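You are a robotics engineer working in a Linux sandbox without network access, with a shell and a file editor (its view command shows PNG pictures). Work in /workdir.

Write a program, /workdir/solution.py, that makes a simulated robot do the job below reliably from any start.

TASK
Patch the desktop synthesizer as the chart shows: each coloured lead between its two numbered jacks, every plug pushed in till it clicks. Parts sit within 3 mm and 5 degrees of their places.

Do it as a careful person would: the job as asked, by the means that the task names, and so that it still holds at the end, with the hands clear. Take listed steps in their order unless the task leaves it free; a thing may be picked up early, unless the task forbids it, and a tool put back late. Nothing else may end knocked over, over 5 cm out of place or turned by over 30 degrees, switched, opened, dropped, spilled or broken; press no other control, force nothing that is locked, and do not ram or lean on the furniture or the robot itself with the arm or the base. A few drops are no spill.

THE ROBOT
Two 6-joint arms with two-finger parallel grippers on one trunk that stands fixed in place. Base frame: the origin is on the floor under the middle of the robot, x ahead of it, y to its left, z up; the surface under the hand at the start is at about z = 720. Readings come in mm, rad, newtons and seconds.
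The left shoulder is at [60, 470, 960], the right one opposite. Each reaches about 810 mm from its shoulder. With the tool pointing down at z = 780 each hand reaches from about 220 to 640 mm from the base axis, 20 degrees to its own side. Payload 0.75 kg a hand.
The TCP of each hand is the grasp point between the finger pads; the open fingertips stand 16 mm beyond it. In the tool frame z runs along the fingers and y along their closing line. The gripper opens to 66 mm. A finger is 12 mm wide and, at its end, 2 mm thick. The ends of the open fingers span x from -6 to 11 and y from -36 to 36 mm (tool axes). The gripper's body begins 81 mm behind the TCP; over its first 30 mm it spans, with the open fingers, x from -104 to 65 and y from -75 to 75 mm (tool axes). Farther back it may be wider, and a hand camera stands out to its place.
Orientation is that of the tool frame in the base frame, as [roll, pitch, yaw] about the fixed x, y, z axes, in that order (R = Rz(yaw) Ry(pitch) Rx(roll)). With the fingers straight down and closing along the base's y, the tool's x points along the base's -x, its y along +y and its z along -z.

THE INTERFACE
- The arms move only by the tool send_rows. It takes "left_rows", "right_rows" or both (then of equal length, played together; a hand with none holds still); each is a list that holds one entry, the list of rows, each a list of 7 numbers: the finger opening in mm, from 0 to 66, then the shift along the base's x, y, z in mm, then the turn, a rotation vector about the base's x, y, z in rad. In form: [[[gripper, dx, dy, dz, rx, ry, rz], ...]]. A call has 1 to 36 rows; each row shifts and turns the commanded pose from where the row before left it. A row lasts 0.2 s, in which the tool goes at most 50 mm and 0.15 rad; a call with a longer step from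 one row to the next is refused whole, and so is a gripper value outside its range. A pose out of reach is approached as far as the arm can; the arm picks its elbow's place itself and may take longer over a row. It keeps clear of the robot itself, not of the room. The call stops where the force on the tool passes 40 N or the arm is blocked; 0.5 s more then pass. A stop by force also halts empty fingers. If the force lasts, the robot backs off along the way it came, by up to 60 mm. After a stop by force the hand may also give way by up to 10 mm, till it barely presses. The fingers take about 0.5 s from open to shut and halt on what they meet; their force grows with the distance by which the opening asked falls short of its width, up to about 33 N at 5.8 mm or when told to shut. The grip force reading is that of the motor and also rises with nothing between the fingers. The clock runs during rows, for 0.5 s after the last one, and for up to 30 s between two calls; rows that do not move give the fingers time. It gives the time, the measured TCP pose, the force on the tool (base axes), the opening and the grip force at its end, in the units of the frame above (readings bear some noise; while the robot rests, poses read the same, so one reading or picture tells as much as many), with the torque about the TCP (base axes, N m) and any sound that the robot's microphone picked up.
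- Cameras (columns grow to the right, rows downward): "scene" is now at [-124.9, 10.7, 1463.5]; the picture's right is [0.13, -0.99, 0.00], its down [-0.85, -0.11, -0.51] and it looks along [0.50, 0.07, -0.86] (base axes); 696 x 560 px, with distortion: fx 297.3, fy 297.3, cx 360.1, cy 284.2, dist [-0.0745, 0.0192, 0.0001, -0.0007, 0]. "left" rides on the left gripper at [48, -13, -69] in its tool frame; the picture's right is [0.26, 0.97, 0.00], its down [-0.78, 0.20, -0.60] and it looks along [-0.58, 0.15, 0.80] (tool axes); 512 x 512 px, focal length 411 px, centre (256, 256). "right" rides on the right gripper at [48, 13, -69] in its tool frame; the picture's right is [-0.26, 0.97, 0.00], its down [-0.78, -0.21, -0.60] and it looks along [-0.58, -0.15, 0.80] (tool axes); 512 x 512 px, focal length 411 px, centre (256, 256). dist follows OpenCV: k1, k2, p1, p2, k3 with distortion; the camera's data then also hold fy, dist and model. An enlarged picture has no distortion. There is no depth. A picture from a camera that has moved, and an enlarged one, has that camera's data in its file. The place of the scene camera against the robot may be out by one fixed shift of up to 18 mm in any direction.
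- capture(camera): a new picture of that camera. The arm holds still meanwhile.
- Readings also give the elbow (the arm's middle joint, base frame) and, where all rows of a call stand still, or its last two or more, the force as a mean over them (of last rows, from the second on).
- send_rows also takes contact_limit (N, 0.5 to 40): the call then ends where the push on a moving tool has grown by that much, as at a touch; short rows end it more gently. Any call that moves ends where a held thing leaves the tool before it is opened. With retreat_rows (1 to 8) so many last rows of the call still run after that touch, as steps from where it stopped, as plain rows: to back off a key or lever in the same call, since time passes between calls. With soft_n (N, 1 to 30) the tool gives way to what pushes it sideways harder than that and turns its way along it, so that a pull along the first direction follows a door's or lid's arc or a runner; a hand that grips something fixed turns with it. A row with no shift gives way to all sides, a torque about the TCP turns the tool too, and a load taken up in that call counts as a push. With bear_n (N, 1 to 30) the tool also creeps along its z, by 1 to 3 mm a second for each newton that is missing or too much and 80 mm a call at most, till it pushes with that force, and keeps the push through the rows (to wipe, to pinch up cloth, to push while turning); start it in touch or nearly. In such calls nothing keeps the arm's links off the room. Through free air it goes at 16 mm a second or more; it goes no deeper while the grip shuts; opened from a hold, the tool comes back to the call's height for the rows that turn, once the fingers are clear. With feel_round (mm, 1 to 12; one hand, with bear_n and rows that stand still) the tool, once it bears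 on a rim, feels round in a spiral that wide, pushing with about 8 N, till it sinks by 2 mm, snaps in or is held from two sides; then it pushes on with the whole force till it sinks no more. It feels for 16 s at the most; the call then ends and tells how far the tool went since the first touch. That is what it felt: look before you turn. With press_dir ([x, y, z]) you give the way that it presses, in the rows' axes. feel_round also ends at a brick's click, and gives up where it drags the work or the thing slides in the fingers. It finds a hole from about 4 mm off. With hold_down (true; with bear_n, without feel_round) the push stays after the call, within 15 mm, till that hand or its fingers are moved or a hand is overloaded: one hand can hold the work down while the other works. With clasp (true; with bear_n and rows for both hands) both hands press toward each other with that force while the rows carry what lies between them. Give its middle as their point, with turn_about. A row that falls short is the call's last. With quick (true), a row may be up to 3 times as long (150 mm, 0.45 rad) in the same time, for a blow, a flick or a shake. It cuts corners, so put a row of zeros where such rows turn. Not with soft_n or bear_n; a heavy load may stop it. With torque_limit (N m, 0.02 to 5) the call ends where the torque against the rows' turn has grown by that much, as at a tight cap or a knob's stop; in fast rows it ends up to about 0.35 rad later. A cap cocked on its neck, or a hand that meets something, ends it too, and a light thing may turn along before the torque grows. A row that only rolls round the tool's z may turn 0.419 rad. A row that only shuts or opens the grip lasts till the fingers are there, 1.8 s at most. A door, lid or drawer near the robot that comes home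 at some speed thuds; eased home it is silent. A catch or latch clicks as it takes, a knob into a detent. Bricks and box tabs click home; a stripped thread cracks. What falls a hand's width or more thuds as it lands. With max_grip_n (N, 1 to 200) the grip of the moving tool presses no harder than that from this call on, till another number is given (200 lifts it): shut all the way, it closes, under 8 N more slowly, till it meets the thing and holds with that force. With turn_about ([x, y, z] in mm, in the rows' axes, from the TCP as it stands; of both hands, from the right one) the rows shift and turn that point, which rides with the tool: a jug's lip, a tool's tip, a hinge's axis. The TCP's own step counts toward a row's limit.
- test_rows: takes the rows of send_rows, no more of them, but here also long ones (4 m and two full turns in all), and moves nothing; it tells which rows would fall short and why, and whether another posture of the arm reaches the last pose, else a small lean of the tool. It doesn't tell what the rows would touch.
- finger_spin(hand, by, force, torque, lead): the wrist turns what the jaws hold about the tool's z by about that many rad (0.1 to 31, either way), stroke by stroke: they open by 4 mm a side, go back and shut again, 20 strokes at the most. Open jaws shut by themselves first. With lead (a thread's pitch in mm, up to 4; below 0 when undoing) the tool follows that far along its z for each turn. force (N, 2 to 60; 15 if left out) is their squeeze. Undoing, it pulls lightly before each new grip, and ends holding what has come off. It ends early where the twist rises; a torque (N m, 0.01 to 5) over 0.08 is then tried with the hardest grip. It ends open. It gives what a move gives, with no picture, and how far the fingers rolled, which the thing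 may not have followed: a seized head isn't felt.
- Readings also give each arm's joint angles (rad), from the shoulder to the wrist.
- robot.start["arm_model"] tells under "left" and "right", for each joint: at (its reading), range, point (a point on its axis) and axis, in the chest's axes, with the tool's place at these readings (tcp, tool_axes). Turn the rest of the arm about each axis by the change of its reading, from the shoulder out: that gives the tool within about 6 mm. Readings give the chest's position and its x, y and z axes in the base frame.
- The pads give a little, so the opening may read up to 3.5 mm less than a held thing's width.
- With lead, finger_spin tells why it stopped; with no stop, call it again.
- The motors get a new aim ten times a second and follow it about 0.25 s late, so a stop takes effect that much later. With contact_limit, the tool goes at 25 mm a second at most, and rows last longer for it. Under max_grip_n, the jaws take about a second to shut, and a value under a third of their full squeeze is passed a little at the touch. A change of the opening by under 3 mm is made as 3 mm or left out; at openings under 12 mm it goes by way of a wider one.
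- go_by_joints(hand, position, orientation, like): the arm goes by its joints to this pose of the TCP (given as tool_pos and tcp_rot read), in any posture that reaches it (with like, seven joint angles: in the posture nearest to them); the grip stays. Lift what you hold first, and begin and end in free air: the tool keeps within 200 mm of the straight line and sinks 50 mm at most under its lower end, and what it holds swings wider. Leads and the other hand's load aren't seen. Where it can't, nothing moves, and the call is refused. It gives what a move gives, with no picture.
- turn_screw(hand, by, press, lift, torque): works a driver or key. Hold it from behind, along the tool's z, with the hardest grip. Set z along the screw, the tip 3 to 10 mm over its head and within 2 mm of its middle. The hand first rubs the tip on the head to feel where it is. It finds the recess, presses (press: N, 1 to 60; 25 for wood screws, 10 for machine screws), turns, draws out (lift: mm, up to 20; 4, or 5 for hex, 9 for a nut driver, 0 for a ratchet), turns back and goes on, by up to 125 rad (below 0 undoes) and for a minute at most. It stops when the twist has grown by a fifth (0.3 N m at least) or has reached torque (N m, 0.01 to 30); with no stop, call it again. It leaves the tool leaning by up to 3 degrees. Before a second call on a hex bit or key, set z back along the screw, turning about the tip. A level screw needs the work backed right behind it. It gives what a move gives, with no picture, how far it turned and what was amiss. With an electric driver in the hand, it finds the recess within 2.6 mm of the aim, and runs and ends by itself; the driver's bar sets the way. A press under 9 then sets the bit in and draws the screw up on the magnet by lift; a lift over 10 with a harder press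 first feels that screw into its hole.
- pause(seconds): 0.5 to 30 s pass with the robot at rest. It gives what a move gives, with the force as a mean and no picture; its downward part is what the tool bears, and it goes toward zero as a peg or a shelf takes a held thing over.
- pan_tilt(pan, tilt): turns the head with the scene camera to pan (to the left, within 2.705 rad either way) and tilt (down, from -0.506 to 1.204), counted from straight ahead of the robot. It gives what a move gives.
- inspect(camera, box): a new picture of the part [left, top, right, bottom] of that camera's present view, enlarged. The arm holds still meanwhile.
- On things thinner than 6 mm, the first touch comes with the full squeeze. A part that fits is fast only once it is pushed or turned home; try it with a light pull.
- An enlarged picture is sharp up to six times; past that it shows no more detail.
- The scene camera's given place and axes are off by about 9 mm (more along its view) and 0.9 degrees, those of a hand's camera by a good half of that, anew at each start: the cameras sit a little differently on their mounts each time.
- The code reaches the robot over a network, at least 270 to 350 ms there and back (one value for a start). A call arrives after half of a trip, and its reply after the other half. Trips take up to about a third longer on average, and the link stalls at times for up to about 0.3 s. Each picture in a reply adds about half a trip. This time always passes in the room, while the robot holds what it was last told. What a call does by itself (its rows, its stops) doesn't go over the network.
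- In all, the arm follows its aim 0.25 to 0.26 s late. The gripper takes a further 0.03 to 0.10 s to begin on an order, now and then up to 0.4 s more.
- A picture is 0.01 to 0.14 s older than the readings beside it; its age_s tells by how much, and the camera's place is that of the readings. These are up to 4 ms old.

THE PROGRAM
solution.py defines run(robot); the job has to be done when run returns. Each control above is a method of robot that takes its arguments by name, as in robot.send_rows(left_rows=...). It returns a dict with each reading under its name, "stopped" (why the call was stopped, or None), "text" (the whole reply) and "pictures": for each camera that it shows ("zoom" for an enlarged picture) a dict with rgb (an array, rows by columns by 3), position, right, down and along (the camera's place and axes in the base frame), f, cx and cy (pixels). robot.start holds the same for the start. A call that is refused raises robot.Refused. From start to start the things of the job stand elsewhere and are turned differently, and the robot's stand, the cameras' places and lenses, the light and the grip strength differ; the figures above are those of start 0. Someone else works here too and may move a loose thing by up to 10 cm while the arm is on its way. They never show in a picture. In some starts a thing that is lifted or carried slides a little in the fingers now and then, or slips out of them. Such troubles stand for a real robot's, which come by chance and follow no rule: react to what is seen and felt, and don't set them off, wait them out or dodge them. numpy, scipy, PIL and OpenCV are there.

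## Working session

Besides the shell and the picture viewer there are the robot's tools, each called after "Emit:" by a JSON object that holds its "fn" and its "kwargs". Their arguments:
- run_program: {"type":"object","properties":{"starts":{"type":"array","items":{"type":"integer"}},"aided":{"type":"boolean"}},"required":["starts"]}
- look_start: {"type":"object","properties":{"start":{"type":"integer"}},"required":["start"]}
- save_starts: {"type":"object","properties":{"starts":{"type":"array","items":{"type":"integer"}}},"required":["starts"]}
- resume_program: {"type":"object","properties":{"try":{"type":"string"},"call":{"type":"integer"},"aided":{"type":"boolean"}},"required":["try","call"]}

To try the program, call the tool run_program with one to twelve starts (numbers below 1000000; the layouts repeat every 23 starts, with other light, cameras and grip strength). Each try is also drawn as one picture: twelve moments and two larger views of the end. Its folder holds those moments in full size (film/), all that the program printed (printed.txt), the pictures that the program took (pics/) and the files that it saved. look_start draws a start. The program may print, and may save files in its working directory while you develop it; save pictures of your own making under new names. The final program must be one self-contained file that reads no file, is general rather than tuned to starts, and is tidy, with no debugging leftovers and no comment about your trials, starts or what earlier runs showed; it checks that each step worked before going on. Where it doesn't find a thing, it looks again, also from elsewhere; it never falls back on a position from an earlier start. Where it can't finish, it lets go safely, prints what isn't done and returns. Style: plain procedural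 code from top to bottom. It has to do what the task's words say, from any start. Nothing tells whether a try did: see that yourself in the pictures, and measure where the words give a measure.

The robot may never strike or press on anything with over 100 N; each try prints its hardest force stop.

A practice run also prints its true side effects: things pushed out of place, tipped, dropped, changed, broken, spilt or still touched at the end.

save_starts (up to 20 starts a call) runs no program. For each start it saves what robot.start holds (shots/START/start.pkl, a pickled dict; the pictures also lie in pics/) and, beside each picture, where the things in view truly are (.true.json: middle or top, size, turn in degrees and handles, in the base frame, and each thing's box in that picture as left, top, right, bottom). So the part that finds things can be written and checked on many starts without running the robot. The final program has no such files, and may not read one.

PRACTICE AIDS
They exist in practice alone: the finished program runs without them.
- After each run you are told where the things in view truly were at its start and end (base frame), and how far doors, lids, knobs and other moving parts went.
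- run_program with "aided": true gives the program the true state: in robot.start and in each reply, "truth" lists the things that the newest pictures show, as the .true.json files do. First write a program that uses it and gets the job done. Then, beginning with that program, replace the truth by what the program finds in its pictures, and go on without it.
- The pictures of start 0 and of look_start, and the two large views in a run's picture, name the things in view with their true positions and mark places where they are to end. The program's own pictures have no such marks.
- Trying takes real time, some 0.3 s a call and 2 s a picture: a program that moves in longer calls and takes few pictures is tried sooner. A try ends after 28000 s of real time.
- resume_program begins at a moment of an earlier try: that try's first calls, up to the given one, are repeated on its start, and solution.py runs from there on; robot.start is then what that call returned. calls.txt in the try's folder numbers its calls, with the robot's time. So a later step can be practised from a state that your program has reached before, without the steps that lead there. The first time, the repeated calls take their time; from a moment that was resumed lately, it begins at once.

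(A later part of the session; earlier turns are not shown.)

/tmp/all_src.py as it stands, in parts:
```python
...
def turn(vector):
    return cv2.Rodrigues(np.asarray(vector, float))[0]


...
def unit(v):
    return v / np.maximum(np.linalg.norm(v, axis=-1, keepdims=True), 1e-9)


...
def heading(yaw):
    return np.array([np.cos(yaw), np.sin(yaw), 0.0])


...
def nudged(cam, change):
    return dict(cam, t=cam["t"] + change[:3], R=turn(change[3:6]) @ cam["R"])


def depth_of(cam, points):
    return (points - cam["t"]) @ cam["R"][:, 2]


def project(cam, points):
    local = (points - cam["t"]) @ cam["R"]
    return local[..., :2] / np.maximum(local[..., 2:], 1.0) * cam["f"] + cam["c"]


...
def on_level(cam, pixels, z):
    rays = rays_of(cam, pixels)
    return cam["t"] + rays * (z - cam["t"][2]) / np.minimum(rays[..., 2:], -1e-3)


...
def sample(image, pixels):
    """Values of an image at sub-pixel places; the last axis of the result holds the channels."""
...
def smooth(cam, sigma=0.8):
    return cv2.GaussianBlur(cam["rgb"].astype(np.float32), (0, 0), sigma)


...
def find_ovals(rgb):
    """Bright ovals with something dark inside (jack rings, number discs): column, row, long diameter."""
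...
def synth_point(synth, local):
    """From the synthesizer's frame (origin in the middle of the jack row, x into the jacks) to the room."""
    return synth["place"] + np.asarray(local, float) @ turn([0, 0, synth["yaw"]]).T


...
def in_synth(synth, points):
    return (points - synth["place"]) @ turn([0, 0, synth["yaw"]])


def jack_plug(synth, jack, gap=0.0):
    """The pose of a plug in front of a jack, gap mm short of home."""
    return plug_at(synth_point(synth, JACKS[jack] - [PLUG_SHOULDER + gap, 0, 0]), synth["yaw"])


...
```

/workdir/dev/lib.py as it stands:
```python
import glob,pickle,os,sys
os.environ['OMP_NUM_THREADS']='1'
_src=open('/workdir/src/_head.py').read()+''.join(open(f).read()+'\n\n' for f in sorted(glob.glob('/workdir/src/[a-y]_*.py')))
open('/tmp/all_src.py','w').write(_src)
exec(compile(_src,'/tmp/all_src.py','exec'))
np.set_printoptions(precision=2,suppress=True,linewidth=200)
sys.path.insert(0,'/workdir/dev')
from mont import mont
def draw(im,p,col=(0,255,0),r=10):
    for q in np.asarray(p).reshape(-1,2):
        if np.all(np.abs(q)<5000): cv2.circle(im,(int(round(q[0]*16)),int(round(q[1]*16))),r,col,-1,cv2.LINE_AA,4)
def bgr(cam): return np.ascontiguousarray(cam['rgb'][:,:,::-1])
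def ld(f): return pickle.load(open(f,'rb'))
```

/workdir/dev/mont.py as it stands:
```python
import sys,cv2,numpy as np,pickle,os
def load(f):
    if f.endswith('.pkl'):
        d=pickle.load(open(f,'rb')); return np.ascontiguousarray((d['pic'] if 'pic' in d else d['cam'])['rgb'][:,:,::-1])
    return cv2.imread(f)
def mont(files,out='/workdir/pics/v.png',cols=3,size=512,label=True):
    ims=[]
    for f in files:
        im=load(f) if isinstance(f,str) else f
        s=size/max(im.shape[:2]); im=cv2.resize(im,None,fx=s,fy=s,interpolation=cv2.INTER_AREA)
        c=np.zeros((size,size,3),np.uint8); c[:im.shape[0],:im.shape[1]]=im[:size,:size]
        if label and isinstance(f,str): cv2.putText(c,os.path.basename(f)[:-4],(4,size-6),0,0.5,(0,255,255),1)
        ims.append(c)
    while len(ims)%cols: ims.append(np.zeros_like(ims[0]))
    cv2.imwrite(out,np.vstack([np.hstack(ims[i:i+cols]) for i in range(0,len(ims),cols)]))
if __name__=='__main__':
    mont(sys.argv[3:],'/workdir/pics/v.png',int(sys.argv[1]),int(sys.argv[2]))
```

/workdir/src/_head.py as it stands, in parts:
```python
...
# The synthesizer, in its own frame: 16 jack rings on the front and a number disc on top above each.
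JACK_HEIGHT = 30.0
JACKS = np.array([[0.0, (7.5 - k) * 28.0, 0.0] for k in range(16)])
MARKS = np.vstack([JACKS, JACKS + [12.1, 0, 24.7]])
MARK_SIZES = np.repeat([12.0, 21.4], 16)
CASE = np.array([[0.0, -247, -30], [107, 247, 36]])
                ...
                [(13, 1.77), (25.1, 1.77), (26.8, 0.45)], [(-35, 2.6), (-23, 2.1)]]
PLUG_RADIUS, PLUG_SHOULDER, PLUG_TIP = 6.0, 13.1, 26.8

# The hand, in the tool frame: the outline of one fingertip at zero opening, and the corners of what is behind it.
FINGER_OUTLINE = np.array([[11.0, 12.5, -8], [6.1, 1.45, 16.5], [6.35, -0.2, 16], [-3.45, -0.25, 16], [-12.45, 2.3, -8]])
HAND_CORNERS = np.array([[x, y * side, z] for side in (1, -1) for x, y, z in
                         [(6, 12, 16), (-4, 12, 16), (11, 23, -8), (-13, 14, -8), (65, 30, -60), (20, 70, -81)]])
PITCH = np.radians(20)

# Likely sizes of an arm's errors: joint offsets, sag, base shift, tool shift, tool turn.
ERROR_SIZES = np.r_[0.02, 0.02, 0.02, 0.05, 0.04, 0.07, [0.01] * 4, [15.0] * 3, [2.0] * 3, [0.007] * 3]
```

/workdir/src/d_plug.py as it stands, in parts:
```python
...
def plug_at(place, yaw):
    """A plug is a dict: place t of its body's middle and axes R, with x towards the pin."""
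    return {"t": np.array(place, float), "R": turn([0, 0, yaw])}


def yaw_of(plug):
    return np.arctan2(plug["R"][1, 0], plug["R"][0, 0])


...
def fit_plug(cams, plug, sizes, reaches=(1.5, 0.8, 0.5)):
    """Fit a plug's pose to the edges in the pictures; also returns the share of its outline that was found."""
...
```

```bash
cd /workdir; python3 - <<'E'
s=open('src/_head.py').read()
s=s.replace('''PLUG_RADIUS, PLUG_SHOULDER, PLUG_TIP = 6.0, 13.1, 26.8
''','''PLUG_RADIUS, PLUG_SHOULDER, PLUG_TIP = 6.0, 13.1, 26.8
LYING = PLUG_RADIUS - JACK_HEIGHT

# Where a plug shows its colour and where not: station, sideways, share of an end face's bulge, weight.
PLUG_PATTERN = np.array([[station, aside * side, bulge, weight] for side in (1, -1) for station, aside, bulge, weight in [
    (-11.5, 4.4, -0.4, 0.07), (-6, 4, 0, 0.07), (0, 4, 0, 0.07), (6, 4, 0, 0.07), (11.5, 3.5, 0.7, 0.07),
    (-18, 1.5, 0, 0.05), (-22, 0.7, 0, 0.05), (-27, 0.3, 0, 0.05),
    (-9, 8, 0, -0.07), (0, 8, 0, -0.07), (9, 8, 0, -0.07), (-16, 6, -0.5, -0.08), (-26, 5, 0, -0.06),
    (14.5, 3.5, 0.85, -0.12), (18, 3.5, 1, -0.1)]])
HUES = {"red": (-25, 14), "orange": (14, 37), "yellow": (37, 75), "green": (85, 175), "blue": (195, 245),
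        "purple": (245, 315), "white": None}
''')
open('src/_head.py','w').write(s)
E
cat >> src/d_plug.py <<'E'


def ramp(values, low, high):
    return np.clip((values - low) / (high - low), 0, 1)


def likeness(cam, colour, distance):
    """For each pixel, how much it looks like a lead of this colour that is about this far away."""
    hue, saturation, value = cv2.split(cv2.cvtColor(smooth(cam) / 255, cv2.COLOR_RGB2HSV))
    if colour == "white":
        window = np.ones((int(24 * cam["f"] / distance) | 1,) * 2, np.uint8)
        ground = cv2.morphologyEx(value, cv2.MORPH_OPEN, window)
        return ramp(value / (ground + 0.01), 1.12, 1.35) * ramp(value, 0.2, 0.3) * ramp(saturation, 0.32, 0.22)
    low, high = HUES[colour]
    apart = np.abs((hue - (low + high) / 2 + 180) % 360 - 180)
    return ramp((high - low) / 2 - apart, -2, 2) * ramp(saturation, 0.24, 0.4) * ramp(value, 0.06, 0.12)


def search_plug(cam, image, plug, shifts, turns):
    """The best place for a plug in a likeness image, among all shifts and turns of a guess, and its score."""
    axes = np.array([turn(vector) @ plug["R"] for vector in turns])
    ray, along = unit(plug["t"] - cam["t"]), axes[:, :, 0]
    across = np.cross(along, ray)
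    bulge = PLUG_RADIUS * np.abs(along @ ray) / np.maximum(np.linalg.norm(across, axis=1), 0.3)
    stations = PLUG_PATTERN[:, 0] + bulge[:, None] * PLUG_PATTERN[:, 2]
    points = stations[..., None] * along[:, None] + PLUG_PATTERN[:, 1, None] * unit(across)[:, None]
    scores = sample(image, project(cam, plug["t"] + shifts[:, None, None] + points))[..., 0] @ PLUG_PATTERN[:, 3]
    weights = np.maximum(scores - scores.max() + 0.02, 0)
    best = np.unravel_index(scores.argmax(), scores.shape)
    weights *= along @ along[best[1]] > 0.9
    place = plug["t"] + weights.sum(1) @ shifts / weights.sum()
    vector = weights.sum(0) @ Rotation.from_matrix(axes @ axes[best[1]].T).as_rotvec() / weights.sum()
    return {"t": place, "R": turn(vector) @ axes[best[1]]}, scores.max()


def grid_of(first, second, reach, step):
    """Shifts in the plane of two directions."""
    steps = np.arange(-reach, reach + 0.01, step)
    return (steps[:, None, None] * np.asarray(first) + steps[:, None] * np.asarray(second)).reshape(-1, 3)


def turns_about(axis, low, high, step):
    return np.outer(np.radians(np.arange(low, high + 0.01, step)), axis)
E
cat >> src/e_scene.py <<'E'


def place_row(cam, first, second, index, count):
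    """The synthesizer's pose if two pixels show the discs at this index and count jacks further right."""
    ends = on_level(cam, np.array([first, second]), cam["t"][2] - 1) - cam["t"]
    ends = cam["t"] + ends * 28.0 * count / np.linalg.norm(ends[0] - ends[1])
    yaw = np.arctan2(ends[1, 0] - ends[0, 0], ends[0, 1] - ends[1, 1])
    return {"place": ends[0] - turn([0, 0, yaw]) @ MARKS[16 + index], "yaw": yaw}


def find_synth(cam, known=None):
    """Find the row of discs and rings. The first time, this also gives the turn that levels the head's camera."""
    ovals, light, best = find_ovals(cam["rgb"]), smooth(cam).min(2), (0, None, None, None)
    spots = on_level(cam, ovals[:, :2], TABLE_LEVEL + 80)
    discs = np.abs(ovals[:, 2] * depth_of(cam, spots) / cam["f"] / MARK_SIZES[-1] - 1) < 0.2
    counts = np.linalg.norm(spots[:, None] - spots, axis=2) / 28.0
    pairs = discs[:, None] & discs & (spots[:, None, 1] > spots[:, 1]) & (np.abs(counts - 5) < 0.4)
    for i, j in zip(*np.nonzero(pairs)):
        for index in range(11):
            synth = place_row(cam, ovals[i, :2], ovals[j, :2], index, 5)
            marks = synth_point(synth, MARKS)
            scale = cam["f"] / depth_of(cam, marks)
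            apart = np.linalg.norm(ovals[:, None, :2] - project(cam, marks), axis=2) / scale
            apart[np.abs(ovals[:, 2, None] / (MARK_SIZES * scale) - 1) > 0.3] = np.inf
            seen = apart.min(0) < 3.5
            rims = sample(light, project(cam, synth_point(synth, MARKS[16:] + [[[0, 8, 0]], [[0, -8, 0]]]))).min(0)
            score = seen.sum() + np.sum(rims > 0.6 * np.median(rims))
            if known is not None:
                score -= 1.5 * (np.linalg.norm(synth["place"] - known["place"]) > 12)
            if score > best[0] and seen.sum() >= 9:
                best = (score, synth, seen, ovals[apart.argmin(0)[seen], :2])
    score, synth, seen, pixels = best
    if score < (36 if known is None else 22):
        return None
    start = known or dict(synth, levelling=np.zeros(6))
    sizes = np.array([300, 300, 300, 1, 0.02, 0.003] if known is None else [300, 300, 1e-6, 1, 1e-9, 1e-9])

    def guess(scaled):
        change = scaled * sizes
        return {"place": start["place"] + change[:3], "yaw": start["yaw"] + change[3]}, np.r_[0, 0, 0, change[4:], 0]

    def misses(scaled):
        synth, levelling = guess(scaled)
        return np.r_[(project(nudged(cam, levelling), synth_point(synth, MARKS[seen])) - pixels).ravel() / 0.4, scaled]

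    first = np.r_[(synth["place"] - start["place"]) * [1, 1, 0], synth["yaw"] - start["yaw"], 0, 0] / sizes
    synth, levelling = guess(least_squares(misses, least_squares(misses, first).x, loss="soft_l1").x)
    return dict(synth, levelling=start["levelling"] + levelling)


def read_chart(cam, synth):
    """The colour that the chart wants in each jack, from the arcs that leave the dots of its dark bar; or None."""
    grid = np.mgrid[150:151, 280:-280:-0.5, 300:60:-0.5][:, 0].T
    flat = sample(cam["rgb"], project(cam, synth_point(synth, grid)))
    grey = cv2.GaussianBlur(flat.max(2), (0, 0), 1)
    paper = np.percentile(flat.min(2), 90)
    dark = cv2.morphologyEx((grey < 0.6 * paper).astype(np.uint8), cv2.MORPH_OPEN, np.ones((3, 3), np.uint8))
    for contour in cv2.findContours(dark, cv2.RETR_LIST, cv2.CHAIN_APPROX_NONE)[0]:
        if not 400 < cv2.boundingRect(contour)[2] < 900:
            continue
        bar = cv2.drawContours(np.zeros_like(dark), [contour], 0, 1, -1)
        bar = cv2.morphologyEx(bar, cv2.MORPH_OPEN, np.ones((15, 15), np.uint8))
        rows, columns = np.nonzero(bar)
        if len(rows) < 10000:
            continue
        (x, y), size, angle = cv2.minAreaRect(np.c_[columns, rows].astype(np.float32))
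        length, height, angle = max(size), min(size), np.radians((angle + 45) % 90 - 45)
        if not 7 < length / height < 16:
            continue
        axes = turn([0, 0, angle])[:2, :2]
        dots = np.c_[(np.arange(16) - 7.5) * length / 16.35, np.full(16, 0.43 * height)]
        near = np.mgrid[-0.12:0.121:0.02, -0.04:0.041:0.04].reshape(2, -1).T * length / 16.35
        below = {"rgb": sample(flat, (dots[:, None] + near) @ axes.T + (x, y))}
        chart = colours_of_dots(below["rgb"], paper)
        if len(chart) >= 2 and all(list(chart.values()).count(colour) == 2 for colour in chart.values()):
            return chart
    return None


def colours_of_dots(samples, paper):
    """Name the colour in each row of samples; a row that is dark all along has no lead."""
    chart = {}
    for jack, row in enumerate(samples):
        bright = np.median(row[np.argsort(row.max(1))[-8:]], 0).astype(np.float32)
        hue, saturation, value = cv2.cvtColor(bright[None, None], cv2.COLOR_RGB2HSV)[0, 0]
        if saturation > 0.3 and value > 0.4 * paper:
            chart.update({jack: name for name, span in HUES.items() if span and (hue - span[0]) % 360 < span[1] - span[0]})
        elif value > 0.75 * paper:
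            chart[jack] = "white"
    return chart


def plugs_on_board(cam, image, synth, board):
    """The plugs of one colour that lie on the board in front of the synthesizer, the clearest first."""
    grid = synth_point(board, np.mgrid[-230:110:2, -450:450:2, LYING:LYING + 1].reshape(3, 340 // 2, -1).transpose(1, 2, 0))
    thick = cv2.blur(sample(image, project(cam, grid))[..., 0], (5, 5))
    local = in_synth(synth, grid)
    thick[(local[..., 0] > -6) & (np.abs(local[..., 1]) < CASE[1, 1] + 6)] = 0
    found = []
    for _ in range(8):
        spot = grid[np.unravel_index(thick.argmax(), thick.shape)]
        if thick.max() < 0.6:
            break
        plug, score = search_plug(cam, image, plug_at(spot, 0), grid_of([1, 0, 0], [0, 1, 0], 13.5, 1.5),
                                  turns_about([0, 0, 1], -180, 175, 5))
        for centre in (spot, plug["t"]):
            thick[np.linalg.norm(grid - centre, axis=2) < 11] = 0
        if score > 0.55 and in_synth(synth, plug["t"])[0] < -5 or abs(in_synth(synth, plug["t"])[1]) > CASE[1, 1] and score > 0.55:
            found.append((score, plug))
    found = [plug for _, plug in sorted(found, key=lambda entry: -entry[0])]
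    return [plug for k, plug in enumerate(found) if all(np.linalg.norm(plug["t"] - p["t"]) > 11 for p in found[:k])]


def plug_in_jack(cam, image, synth, jack):
    """The plug that sticks in a jack, home or not, or None."""
    ahead = heading(synth["yaw"])
    plug, score = search_plug(cam, image, jack_plug(synth, jack), np.outer(np.arange(-3, 14, 0.5), -ahead), np.zeros((1, 3)))
    return fit_plug([cam], plug, np.array([2, 0.5, 0.01, 0.01, 0.01, 0.03]))[0] if score > 0.5 else None
E
sed -i 's/^JACK_HEIGHT = 30.0/TABLE_LEVEL, JACK_HEIGHT = 720.0, 30.0/' src/_head.py
cat > dev/s1.py <<'E'
exec(open('/workdir/dev/lib.py').read())
import time
d=ld('runs/024_start101/001_scene.pkl'); t=time.time()
s=find_synth(d['over']); print(s,d['synth'],time.time()-t)
cam=nudged(d['mat'],s['levelling']); print(find_synth(cam,s))
print(read_chart(nudged(d['chart'],s['levelling']),s))
for c in HUES:
    t=time.time(); im=likeness(cam,c,900); print(c,[(in_synth(s,p['t']),round(np.degrees(yaw_of(p)-s['yaw']))) for p in plugs_on_board(cam,im,s,s)],time.time()-t)
E
python3 dev/s1.py
```

```text
{'place': array([519.54, -64.29, 782.25]), 'yaw': np.float64(0.007718015959721786), 'levelling': array([ 0.  ,  0.  ,  0.  , -0.01, -0.  ,  0.  ])} {'place': array([525., -70., 778.]), 'yaw': 0.0} 0.12097549438476562
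{'place': array([519.54, -64.32, 782.25]), 'yaw': np.float64(0.007594266548179736), 'levelling': array([ 0.  ,  0.  ,  0.  , -0.01, -0.  ,  0.  ])}
{0: 'yellow', 1: 'yellow', 2: 'red', 4: 'blue', 5: 'red', 6: 'green', 8: 'blue', 9: 'orange', 10: 'purple', 11: 'green', 12: 'orange', 13: 'white', 14: 'purple', 15: 'white'}
red [(array([-70.  , 151.91, -24.  ]), 0), (array([-70.  ,  88.09, -24.  ]), -2), (array([-81.82, 151.28, -24.  ]), -174), (array([ 103.65, -450.02,  -24.  ]), 82)] 0.23636412620544434
orange [(array([-69.5 ,  31.92, -24.  ]), 0), (array([-70.  , -31.91, -24.  ]), 0)] 0.29388856887817383
yellow [(array([-69.47, 327.9 , -24.  ]), 0), (array([-69.44, 391.9 , -24.  ]), 0), (array([-84.78, 326.43, -24.  ]), -165)] 0.2940950393676758
green [(array([-70.  , -87.91, -24.  ]), 0), (array([ -70.  , -151.91,  -24.  ]), 0)] 0.22652959823608398
blue [(array([-68.81, 208.08, -24.  ]), 0), (array([-69.02, 272.09, -24.  ]), 0), (array([-84.9 , 273.41, -24.  ]), 165), (array([-85.28, 206.42, -24.  ]), -165), (array([-180.55,  209.9 ,  -24.  ]), -35), (array([-203.44,  233.2 ,  -24.  ]), 124)] 0.2891395092010498
purple [(array([ -70.  , -328.09,  -24.  ]), 0), (array([ -70.39, -392.  ,  -24.  ]), -2), (array([ -81.67, -392.1 ,  -24.  ]), 175)] 0.25765395164489746
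white [(array([ -68.77, -272.56,  -24.  ]), 0), (array([ -68.51, -209.56,  -24.  ]), 0), (array([-57.49, 407.42, -24.  ]), -10), (array([-169.49,  407.6 ,  -24.  ]), -175)] 0.2783472537994385
```

```bash
cd /workdir && ls src dev && wc -l src/*.py dev/t6.py && cat src/_head.py src/a_geometry.py src/b_arm.py
```

```text
dev:
ba.py
ba2.py
ba3.pkl
ba3.py
base.py
c1.py
cal.pkl
dbg.py
e1.py
e2.py
e3.py
e4.py
e5.py
e6.py
fing.py
fing2.py
fing3.py
geo.py
k1.py
k2.py
k3.py
k4.py
kin.py
kin2.py
lib.py
mk.sh
mont.py
p1.py
p2.py
p3.py
p4.py
q1.py
r1.py
r2.py
s1.py
state.py
t1.py
t2.py
t3.py
t4.py
t5.py
t6.py
t7.py

src:
_head.py
a_geometry.py
b_arm.py
c_calib.py
d_plug.py
e_scene.py
f_hands.py
   37 src/_head.py
  109 src/a_geometry.py
  138 src/b_arm.py
   95 src/c_calib.py
  107 src/d_plug.py
  144 src/e_scene.py
   77 src/f_hands.py
  130 dev/t6.py
  837 total
import cv2
import numpy as np
from scipy.optimize import least_squares
from scipy.spatial.transform import Rotation

# The synthesizer, in its own frame: 16 jack rings on the front and a number disc on top above each.
TABLE_LEVEL, JACK_HEIGHT = 720.0, 30.0
JACKS = np.array([[0.0, (7.5 - k) * 28.0, 0.0] for k in range(16)])
MARKS = np.vstack([JACKS, JACKS + [12.1, 0, 24.7]])
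MARK_SIZES = np.repeat([12.0, 21.4], 16)
CASE = np.array([[0.0, -247, -30], [107, 247, 36]])

# A plug, along its own x from the middle of its body: (station, radius) of boot, body, pin and cable end.
PLUG_PROFILE = [[(-23, 2.8), (-13, 4.5)], [(-13.1, 4.9), (-12.8, 5.7), (-12, 6), (13.1, 6)],
                [(13, 1.77), (25.1, 1.77), (26.8, 0.45)], [(-35, 2.6), (-23, 2.1)]]
PLUG_RADIUS, PLUG_SHOULDER, PLUG_TIP = 6.0, 13.1, 26.8
LYING = PLUG_RADIUS - JACK_HEIGHT

# Where a plug shows its colour and where not: station, sideways, share of an end face's bulge, weight.
PLUG_PATTERN = np.array([[station, aside * side, bulge, weight] for side in (1, -1) for station, aside, bulge, weight in [
    (-11.5, 4.4, -0.4, 0.07), (-6, 4, 0, 0.07), (0, 4, 0, 0.07), (6, 4, 0, 0.07), (11.5, 3.5, 0.7, 0.07),
    (-18, 1.5, 0, 0.05), (-22, 0.7, 0, 0.05), (-27, 0.3, 0, 0.05),
    (-9, 8, 0, -0.07), (0, 8, 0, -0.07), (9, 8, 0, -0.07), (-16, 6, -0.5, -0.08), (-26, 5, 0, -0.06),
    (14.5, 3.5, 0.85, -0.12), (18, 3.5, 1, -0.1)]])
HUES = {"red": (-25, 14), "orange": (14, 37), "yellow": (37, 75), "green": (85, 175), "blue": (195, 245),
        "purple": (245, 315), "white": None}

# The hand, in the tool frame: the outline of one fingertip at zero opening, and the corners of what is behind it.
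FINGER_OUTLINE = np.array([[11.0, 12.5, -8], [6.1, 1.45, 16.5], [6.35, -0.2, 16], [-3.45, -0.25, 16], [-12.45, 2.3, -8]])
HAND_CORNERS = np.array([[x, y * side, z] for side in (1, -1) for x, y, z in
                         [(6, 12, 16), (-4, 12, 16), (11, 23, -8), (-13, 14, -8), (65, 30, -60), (20, 70, -81)]])
PITCH = np.radians(20)

# Likely sizes of an arm's errors: joint offsets, sag, base shift, tool shift, tool turn.
ERROR_SIZES = np.r_[0.02, 0.02, 0.02, 0.05, 0.04, 0.07, [0.01] * 4, [15.0] * 3, [2.0] * 3, [0.007] * 3]


# ---------------------------------------------------------------- geometry and pictures

def turn(vector):
    return cv2.Rodrigues(np.asarray(vector, float))[0]


def turn_to(new, old):
    return Rotation.from_matrix(new @ old.T).as_rotvec()


def unit(v):
    return v / np.maximum(np.linalg.norm(v, axis=-1, keepdims=True), 1e-9)


def nearest_rotation(matrix):
    u, _, v = np.linalg.svd(matrix)
    return u @ v


def heading(yaw):
    return np.array([np.cos(yaw), np.sin(yaw), 0.0])


def camera_of(picture):
    """A camera is a dict: place t, axes R, focal length f, centre c and its picture."""
    axes = np.column_stack([picture["right"], picture["down"], picture["along"]])
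    return {"t": np.array(picture["position"], float), "R": nearest_rotation(axes), "f": picture["f"],
            "c": np.array([picture["cx"], picture["cy"]]) - 0.5, "rgb": np.ascontiguousarray(picture["rgb"])}


def nudged(cam, change):
    return dict(cam, t=cam["t"] + change[:3], R=turn(change[3:6]) @ cam["R"])


def depth_of(cam, points):
    return (points - cam["t"]) @ cam["R"][:, 2]


def project(cam, points):
    local = (points - cam["t"]) @ cam["R"]
    return local[..., :2] / np.maximum(local[..., 2:], 1.0) * cam["f"] + cam["c"]


def rays_of(cam, pixels):
    flat = (np.asarray(pixels, float) - cam["c"]) / cam["f"]
    return np.concatenate([flat, np.ones_like(flat[..., :1])], -1) @ cam["R"].T


def on_level(cam, pixels, z):
    rays = rays_of(cam, pixels)
    return cam["t"] + rays * (z - cam["t"][2]) / np.minimum(rays[..., 2:], -1e-3)


def in_picture(cam, pixels, margin=3):
    size = np.array(cam["rgb"].shape[1::-1])
    return ((pixels >= margin) & (pixels < size - margin)).all(-1)


def sample(image, pixels):
    """Values of an image at sub-pixel places; the last axis of the result holds the channels."""
    flat = pixels.reshape(-1, 2).astype(np.float32)
    grid = np.zeros((len(flat) // 1024 + 1, 1024, 2), np.float32)
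    grid.reshape(-1, 2)[:len(flat)] = flat
    values = cv2.remap(image, grid, None, cv2.INTER_LINEAR, borderMode=cv2.BORDER_REPLICATE)
    values = values.reshape(grid.size // 2, -1)
    return values[:len(flat)].reshape(*pixels.shape[:-1], values.shape[1])


def smooth(cam, sigma=0.8):
    return cv2.GaussianBlur(cam["rgb"].astype(np.float32), (0, 0), sigma)


def find_edges(image, pixels, normals, reach, falling=False):
    """Offset along each normal to the best edge near the pixel, and that edge's strength."""
    steps = np.arange(-reach - 1, reach + 1.01, 0.5)
    values = sample(image, pixels[:, None] + steps[:, None] * normals[:, None])
    slope, steps = values[:, 2:] - values[:, :-2], steps[1:-1]
    strength = np.maximum(-slope[..., 0], 0) if falling else np.linalg.norm(slope, axis=2)
    best = np.argmax((strength * np.exp(-0.5 * (steps / reach) ** 2))[:, 1:-1], 1) + 1
    before, peak, after = (strength[np.arange(len(best)), best + k] for k in (-1, 0, 1))
    shift = np.clip(0.5 * (before - after) / np.minimum(before - 2 * peak + after, -1e-6), -1, 1)
    return steps[best] + 0.5 * shift, np.where(peak >= np.maximum(before, after), peak, 0)


def find_ovals(rgb):
    """Bright ovals with something dark inside (jack rings, number discs): column, row, long diameter."""
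    grey = cv2.GaussianBlur(rgb.min(2), (0, 0), 0.7)
    found = []
    for level in (25, 35, 50, 70, 95, 125, 160, 195, 225):
        contours, tree = cv2.findContours((grey > level).astype(np.uint8), cv2.RETR_CCOMP, cv2.CHAIN_APPROX_NONE)
        for contour, links in zip(contours, tree[0] if contours else []):
            if links[3] >= 0 or links[2] < 0 or not 16 < len(contour) < 1500:
                continue
            centre, size, angle = cv2.fitEllipse(contour)
            if not min(size) > 4:
                continue
            local = (contour[:, 0] - centre) @ turn([0, 0, np.radians(angle)])[:2, :2] / size * 2
            error = np.sqrt(np.mean((np.linalg.norm(local, axis=1) - 1) ** 2) * size[0] * size[1]) / 2
            if error < 0.42 + 0.004 * max(size):
                found.append([*centre, max(size) + 1, error])
    found = np.array(sorted(found, key=lambda oval: oval[3])).reshape(-1, 4)
    ovals = []
    while len(found):
        same = np.linalg.norm(found[:, :2] - found[0, :2], axis=1) < found[0, 2] / 4
        ovals.append(np.median(found[same, :3], 0))
        found = found[~same]
    return np.array(ovals).reshape(-1, 3)


# ---------------------------------------------------------------- the arms

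def make_arm(robot, hand):
    start, joints = robot.start, [0, 1, 3, 4, 5, 6]
    model = start["arm_model"][hand]
    chest = np.array(start["chest position"], float)
    arm = {"robot": robot, "hand": hand, "side": 1 if hand == "left" else -1,
           "at": np.array(model["at"])[joints], "range": np.array(model["range"])[joints],
           "points": np.array(model["point"])[joints] + chest, "axes": unit(np.array(model["axis"])[joints]),
           "tcp": np.array(model["tcp"]) + chest, "tool": nearest_rotation(np.array(model["tool_axes"]).T),
           "errors": np.zeros(len(ERROR_SIZES)), "views": [], "slack": np.zeros(6), "opening": 66.0}
    take_readings(arm, start)
    cam = camera_of(start["pictures"][hand])
    place, axes = arm["read"]
    arm["mount"] = {"t": axes.T @ (cam["t"] - place), "R": axes.T @ cam["R"]}
    return arm


def chain(arm, q):
    """Place and axes of the tool at joint angles q, and the Jacobian there."""
    axes, shift, pivots, spins = np.eye(3), np.zeros(3), [], []
    for point, axis, angle in zip(arm["points"], arm["axes"], q - arm["at"]):
        pivots.append(axes @ point + shift)
        spins.append(axes @ axis)
        axes = axes @ turn(axis * angle)
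        shift = pivots[-1] - axes @ point
    place, spins = axes @ arm["tcp"] + shift, np.array(spins)
    return place, axes @ arm["tool"], np.vstack([np.cross(spins, place - np.array(pivots)).T, spins.T])


def true_chain(arm, q, errors=None):
    """The same with the arm's errors: joint offsets, sag under gravity, a shifted base and a shifted tool."""
    errors = arm["errors"] if errors is None else errors
    bend = errors[:6].copy()
    bend[1:5] += errors[6:10] * chain(arm, q)[2][2, 1:5] / [500, 400, 200, 200]
    place, axes, jacobian = chain(arm, q + bend)
    return place + errors[10:13] + axes @ errors[13:16], axes @ turn(errors[16:19]), jacobian


def joints_for(arm, place, axes, model=true_chain):
    """Joint angles that bring the tool to a pose, found from the present ones; None if there are none."""
    q = arm["q"].copy()
    for _ in range(60):
        now, now_axes, jacobian = model(arm, q)
        weights = np.array([1, 1, 1, 200, 200, 200])
        miss, jacobian = np.r_[place - now, turn_to(axes, now_axes)] * weights, jacobian * weights[:, None]
        if np.abs(miss).max() < 0.02:
            return q
        step = np.linalg.solve(jacobian.T @ jacobian + 9 * np.eye(6), jacobian.T @ miss)
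        q = np.clip(q + step / max(1, np.abs(step).max() / 0.3), *arm["range"].T)
    return None


def take_readings(arm, reply):
    hand = arm["hand"]
    arm["read"] = (np.array(reply[hand + "_tool_pos"], float),
                   Rotation.from_euler("xyz", reply[hand + "_tcp_rot"]).as_matrix())
    arm["q"] = np.array(reply[hand + "_joint angles"])[[0, 1, 3, 4, 5, 6]]
    exact = joints_for(arm, *arm["read"], model=chain)
    if exact is not None and np.abs(exact - arm["q"]).max() < 0.02:
        arm["q"] = exact
    arm["width"] = reply[hand + "_gripper_width"]
    arm["force"] = np.array(reply[hand + "_wrist_force"], float)


def tool_pose(arm):
    return true_chain(arm, arm["q"])[:2]


def send(arm, steps, opening=None, **options):
    """Play steps (shift and turn); 'slack' keeps track of how far the command lies ahead of the reading."""
    if opening is not None:
        arm["opening"] = opening
    place, axes = arm["read"]
    rows = [[float(arm["opening"]), *map(float, step)] for step in steps]
    reply = arm["robot"].send_rows(**{arm["hand"] + "_rows": [rows]}, **options)
    take_readings(arm, reply)
    aim = turn(arm["slack"][3:]) @ axes
    for step in steps:
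        aim = turn(step[3:]) @ aim
    ahead = arm["slack"][:3] + np.sum(steps, 0)[:3] + place - arm["read"][0]
    arm["slack"] = np.r_[ahead, turn_to(aim, arm["read"][1])]
    if reply["stopped"] or "bear_n" in options:
        arm["slack"] = np.zeros(6)
    return reply


def steps_of(change, speed):
    """A move split into rows that ease in and out; speed is in mm a row."""
    count = int(np.ceil(max(np.linalg.norm(change[:3]) / speed, np.linalg.norm(change[3:]) / 0.09, 1))) + 1
    share = np.sin(np.linspace(0, np.pi, count + 2)[1:-1]) ** 0.5
    return list(share[:, None] / share.sum() * change)


def move(arm, poses, opening=None, speed=25, **options):
    """Take the tool through true poses; returns whether it ran without a stop."""
    place, axes = arm["read"][0] + arm["slack"][:3], turn(arm["slack"][3:]) @ arm["read"][1]
    steps = []
    for pose in poses:
        q = joints_for(arm, *pose)
        if q is None:
            return False
        goal, goal_axes, _ = chain(arm, q)
        steps += steps_of(np.r_[goal - place, turn_to(goal_axes, axes)], speed)
        place, axes = goal, goal_axes
    return not any(send(arm, steps[k:k + 36], opening, **options)["stopped"] for k in range(0, len(steps), 36))


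def shift(arm, by, speed=10, **options):
    return send(arm, steps_of(np.r_[by, 0, 0, 0], speed), **options)


def set_opening(arm, opening):
    send(arm, [np.zeros(6)] * 3, opening)


def hand_camera(arm, box=None):
    """A new picture of the hand's camera, with its pose in the tool frame."""
    if box is None:
        reply = arm["robot"].capture(camera=arm["hand"])
    else:
        reply = arm["robot"].inspect(camera=arm["hand"], box=[int(v) for v in box])
    picture = reply["pictures"][arm["hand"] if box is None else "zoom"]
    cam = dict(camera_of(picture), **arm["mount"])
    tip, base = FINGER_OUTLINE[[1, 3, 2]], np.vstack([FINGER_OUTLINE[[0, 4]], [11, 3.5, -8]])
    finger = np.vstack([tip, tip + 2.4 * (base - tip)]) + [0, arm["width"] / 2, 0]
    return dict(cam, fingers=[project(cam, finger), project(cam, finger * [1, -1, 1])])


def in_room(cam, place, axes):
    return dict(cam, t=place + axes @ cam["t"], R=axes @ cam["R"])


def tool_axes(yaw, pitch=PITCH, roll=0.0):
    """The tool pointing down, leaning forward by pitch and rolled about its heading."""
    return turn([0, 0, yaw]) @ turn([roll, 0, 0]) @ turn([0, -pitch, 0]) @ np.diag([-1.0, 1, -1])
```

```bash
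cd /workdir && cat src/c_calib.py src/d_plug.py
```

```text
# ---------------------------------------------------------------- calibration

def finger_outline(width):
    """Points and directions along the outline of both open fingers, in the tool frame."""
    edge = np.r_[[0] * 16, [2] * 8, [3] * 12]
    share = np.r_[np.linspace(0.2, 0.95, 16), np.linspace(0.12, 0.88, 8), np.linspace(0.06, 0.7, 12)][:, None]
    corners = (FINGER_OUTLINE + [0, width / 2, 0]) * np.array([[[1, 1, 1]], [[1, -1, 1]]])
    along = (corners[:, edge + 1] - corners[:, edge])
    return (corners[:, edge] + share * along).reshape(-1, 3), (along * [[[-1]], [[1]]]).reshape(-1, 3)


def pixel_normals(cam, points, along):
    pixels = project(cam, points)
    return pixels, unit((project(cam, points + 0.001 * along) - pixels)[:, ::-1] * [1, -1])


def fit_mount(shots):
    """How the hand's camera really sits against the fingers, from pictures at several openings."""
    grid = np.mgrid[-15:15.1:1.25, -15:15.1:1.25, -15:15.1:1.25].reshape(3, -1).T
    score = -0.0004 * (grid ** 2).sum(1)
    for cam, width in shots:
        points, along = finger_outline(width)
        normals = pixel_normals(cam, points, along)[1]
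        light = np.log(smooth(cam, 2.5).max(2) + 20)
        pixels = project(cam, points - grid[:, None])
        score += np.minimum(sample(light, pixels + 5 * normals) - sample(light, pixels - 5 * normals), 0.6).mean((1, 2))
    change, sizes = np.r_[grid[score.argmax()], 0, 0, 0], np.array([5, 5, 5, 0.007, 0.007, 0.007])
    for reach in (8, 4, 2):
        seen = []
        for cam, width in shots:
            points, along = finger_outline(width)
            pixels, normals = pixel_normals(nudged(cam, change), points, along)
            offset, strength = find_edges(smooth(cam), pixels, normals, reach)
            good = (strength > 6) & in_picture(cam, pixels)
            seen.append((cam, points[good], (pixels + offset[:, None] * normals)[good], normals[good]))

        def misses(change):
            gaps = [((project(nudged(cam, change), points) - at) * normals).sum(1) for cam, points, at, normals in seen]
            return np.r_[np.concatenate(gaps) / (0.3 * reach), change / sizes]

        fit = least_squares(misses, change, loss="soft_l1", x_scale=sizes)
        change = fit.x
    fitted = nudged(shots[0][0], change)
    return {"t": fitted["t"], "R": fitted["R"]}, np.sum(np.abs(fit.fun[:-6]) < 1.5) / (len(shots) * len(along))


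def synth_point(synth, local):
    """From the synthesizer's frame (origin in the middle of the jack row, x into the jacks) to the room."""
    return synth["place"] + np.asarray(local, float) @ turn([0, 0, synth["yaw"]]).T


def match_marks(cam, marks, gate):
    """Pair the ovals of a picture with the synthesizer's marks, which may be seen up to gate pixels off."""
    ovals = find_ovals(cam["rgb"])
    expected = project(cam, marks)
    sizes = MARK_SIZES * cam["f"] / np.maximum(depth_of(cam, marks), 1)
    alike = np.abs(ovals[:, 2, None] / sizes - 1) < 0.25
    gaps = ovals[:, None, :2] - expected
    best = (0, np.zeros(0, int), np.zeros((0, 2)))
    for i, k in zip(*np.nonzero(alike & (np.linalg.norm(gaps, axis=2) < gate))):
        apart = np.where(alike, np.linalg.norm(gaps - gaps[i, k], axis=2), np.inf)
        paired = apart.min(1) < 3 + np.linalg.norm(ovals[:, :2] - ovals[i, :2], axis=1) * min(0.14, gate / 300)
        score = paired.sum() - 0.9 * np.linalg.norm(gaps[i, k]) / gate
        if score > best[0]:
            best = (score, apart.argmin(1)[paired], ovals[paired, :2])
    return best[1:]


def view_misses(arm, view, errors):
    q, cam, marks, pixels = view
    gaps = (project(in_room(cam, *true_chain(arm, q, errors)[:2]), marks) - pixels) * 410 / cam["f"]
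    return gaps.ravel()


def refit_arm(arm):
    """Fit the arm's errors to its views of the synthesizer; the newest view counts most."""
    weights = [0.9 ** min(age, 8) / 0.6 for age in range(len(arm["views"]))][::-1]

    def misses(scaled):
        gaps = [view_misses(arm, view, scaled * ERROR_SIZES) * w for view, w in zip(arm["views"], weights)]
        return np.concatenate([gap / (1 + (gap / 2) ** 2) ** 0.25 for gap in gaps] + [scaled])

    arm["errors"] = least_squares(misses, arm["errors"] / ERROR_SIZES, max_nfev=8).x * ERROR_SIZES


def sight_synth(arm, synth, cam, gate=14):
    """Use the rings and discs in a hand picture to improve the arm's model; returns how many were seen."""
    marks = synth_point(synth, MARKS)
    which, pixels = match_marks(in_room(cam, *tool_pose(arm)), marks, gate * cam["f"] / 410)
    if len(which) >= 2:
        arm["views"] = arm["views"][-24:] + [(arm["q"].copy(), dict(cam, rgb=None), marks[which], pixels)]
        refit_arm(arm)
    return len(which)


# ---------------------------------------------------------------- measuring a plug

def plug_parts():
    angles = np.linspace(0, 2 * np.pi, 24, endpoint=False)
    return [np.array([[station, radius * np.cos(a), radius * np.sin(a)] for station, radius in part for a in angles])
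            for part in PLUG_PROFILE]


def plug_at(place, yaw):
    """A plug is a dict: place t of its body's middle and axes R, with x towards the pin."""
    return {"t": np.array(place, float), "R": turn([0, 0, yaw])}


def yaw_of(plug):
    return np.arctan2(plug["R"][1, 0], plug["R"][0, 0])


def plug_pixels(cam, plug, local):
    return project(cam, plug["t"] + local @ plug["R"].T)


def plug_outline(cam, plug):
    """The part of a plug's outline that the fingers leave free: points in its own frame, pixels, outward normals."""
    parts, scale = plug_parts(), cam["f"] / depth_of(cam, plug["t"])
    shapes = [plug_pixels(cam, plug, part).astype(np.float32) for part in parts]
    covered = np.zeros(cam["rgb"].shape[:2], np.uint8)
    for shape in shapes + cam.get("fingers", []):
        cv2.fillConvexPoly(covered, cv2.convexHull((shape * 16).astype(np.int32)), 255, shift=4)
    found = []
    for part, shape in zip(parts[:3], shapes):
        ring = cv2.convexHull(shape, returnPoints=False)[:, 0]
        ring = np.r_[ring, ring[0]]
        sides = np.diff(shape[ring], axis=0)
        way = np.r_[0, np.cumsum(np.linalg.norm(sides, axis=1))]
        stops = np.arange(0.01, way[-1], 0.7 * scale)
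        points = np.column_stack([np.interp(stops, way, column) for column in part[ring].T])
        found.append(np.c_[points, unit(sides[:, ::-1] * [1, -1])[np.searchsorted(way, stops) - 1]])
    points, normals = np.split(np.vstack(found), [3], axis=1)
    pixels = plug_pixels(cam, plug, points)
    beside = sample(covered, pixels + np.array([1.5, 1.5 + 0.6 * scale])[:, None, None] * normals)
    free = (beside == 0).all((0, 2)) & in_picture(cam, pixels)
    return points[free], pixels[free], normals[free]


def fit_plug(cams, plug, sizes, reaches=(1.5, 0.8, 0.5)):
    """Fit a plug's pose to the edges in the pictures; also returns the share of its outline that was found."""
    images, change = [smooth(cam) for cam in cams], np.zeros(6)
    for reach in reaches:
        seen, total = [], 0
        for cam, image in zip(cams, images):
            points, pixels, normals = plug_outline(cam, nudged(plug, change))
            scale = cam["f"] / depth_of(cam, plug["t"])
            offset, strength = find_edges(image, pixels, normals, max(reach * scale, 1.5))
            good, total = strength > 3, total + len(points)
            seen.append((cam, points[good], (pixels + offset[:, None] * normals)[good], normals[good], scale))

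        def misses(scaled):
            guess = nudged(plug, scaled * sizes)
            gaps = [((plug_pixels(cam, guess, points) - at) * normals).sum(1) / scale for cam, points, at, normals, scale in seen]
            return np.r_[np.concatenate(gaps) / (0.3 * reach), scaled]

        fit = least_squares(misses, change / sizes, loss="soft_l1", max_nfev=15)
        change = fit.x * sizes
    return nudged(plug, change), np.sum(np.abs(fit.fun[:-6]) < 1.7) / max(total, 30)


def ramp(values, low, high):
    return np.clip((values - low) / (high - low), 0, 1)


def likeness(cam, colour, distance):
    """For each pixel, how much it looks like a lead of this colour that is about this far away."""
    hue, saturation, value = cv2.split(cv2.cvtColor(smooth(cam) / 255, cv2.COLOR_RGB2HSV))
    if colour == "white":
        window = np.ones((int(24 * cam["f"] / distance) | 1,) * 2, np.uint8)
        ground = cv2.morphologyEx(value, cv2.MORPH_OPEN, window)
        return ramp(value / (ground + 0.01), 1.12, 1.35) * ramp(value, 0.2, 0.3) * ramp(saturation, 0.32, 0.22)
    low, high = HUES[colour]
    apart = np.abs((hue - (low + high) / 2 + 180) % 360 - 180)
    return ramp((high - low) / 2 - apart, -2, 2) * ramp(saturation, 0.24, 0.4) * ramp(value, 0.06, 0.12)


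def search_plug(cam, image, plug, shifts, turns):
    """The best place for a plug in a likeness image, among all shifts and turns of a guess, and its score."""
    axes = np.array([turn(vector) @ plug["R"] for vector in turns])
    ray, along = unit(plug["t"] - cam["t"]), axes[:, :, 0]
    across = np.cross(along, ray)
    bulge = PLUG_RADIUS * np.abs(along @ ray) / np.maximum(np.linalg.norm(across, axis=1), 0.3)
    stations = PLUG_PATTERN[:, 0] + bulge[:, None] * PLUG_PATTERN[:, 2]
    points = stations[..., None] * along[:, None] + PLUG_PATTERN[:, 1, None] * unit(across)[:, None]
    scores = sample(image, project(cam, plug["t"] + shifts[:, None, None] + points))[..., 0] @ PLUG_PATTERN[:, 3]
    weights = np.maximum(scores - scores.max() + 0.02, 0)
    best = np.unravel_index(scores.argmax(), scores.shape)
    weights *= along @ along[best[1]] > 0.9
    place = plug["t"] + weights.sum(1) @ shifts / weights.sum()
    vector = weights.sum(0) @ Rotation.from_matrix(axes @ axes[best[1]].T).as_rotvec() / weights.sum()
    return {"t": place, "R": turn(vector) @ axes[best[1]]}, scores.max()


def grid_of(first, second, reach, step):
    """Shifts in the plane of two directions."""
    steps = np.arange(-reach, reach + 0.01, step)
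    return (steps[:, None, None] * np.asarray(first) + steps[:, None] * np.asarray(second)).reshape(-1, 3)


def turns_about(axis, low, high, step):
    return np.outer(np.radians(np.arange(low, high + 0.01, step)), axis)
```

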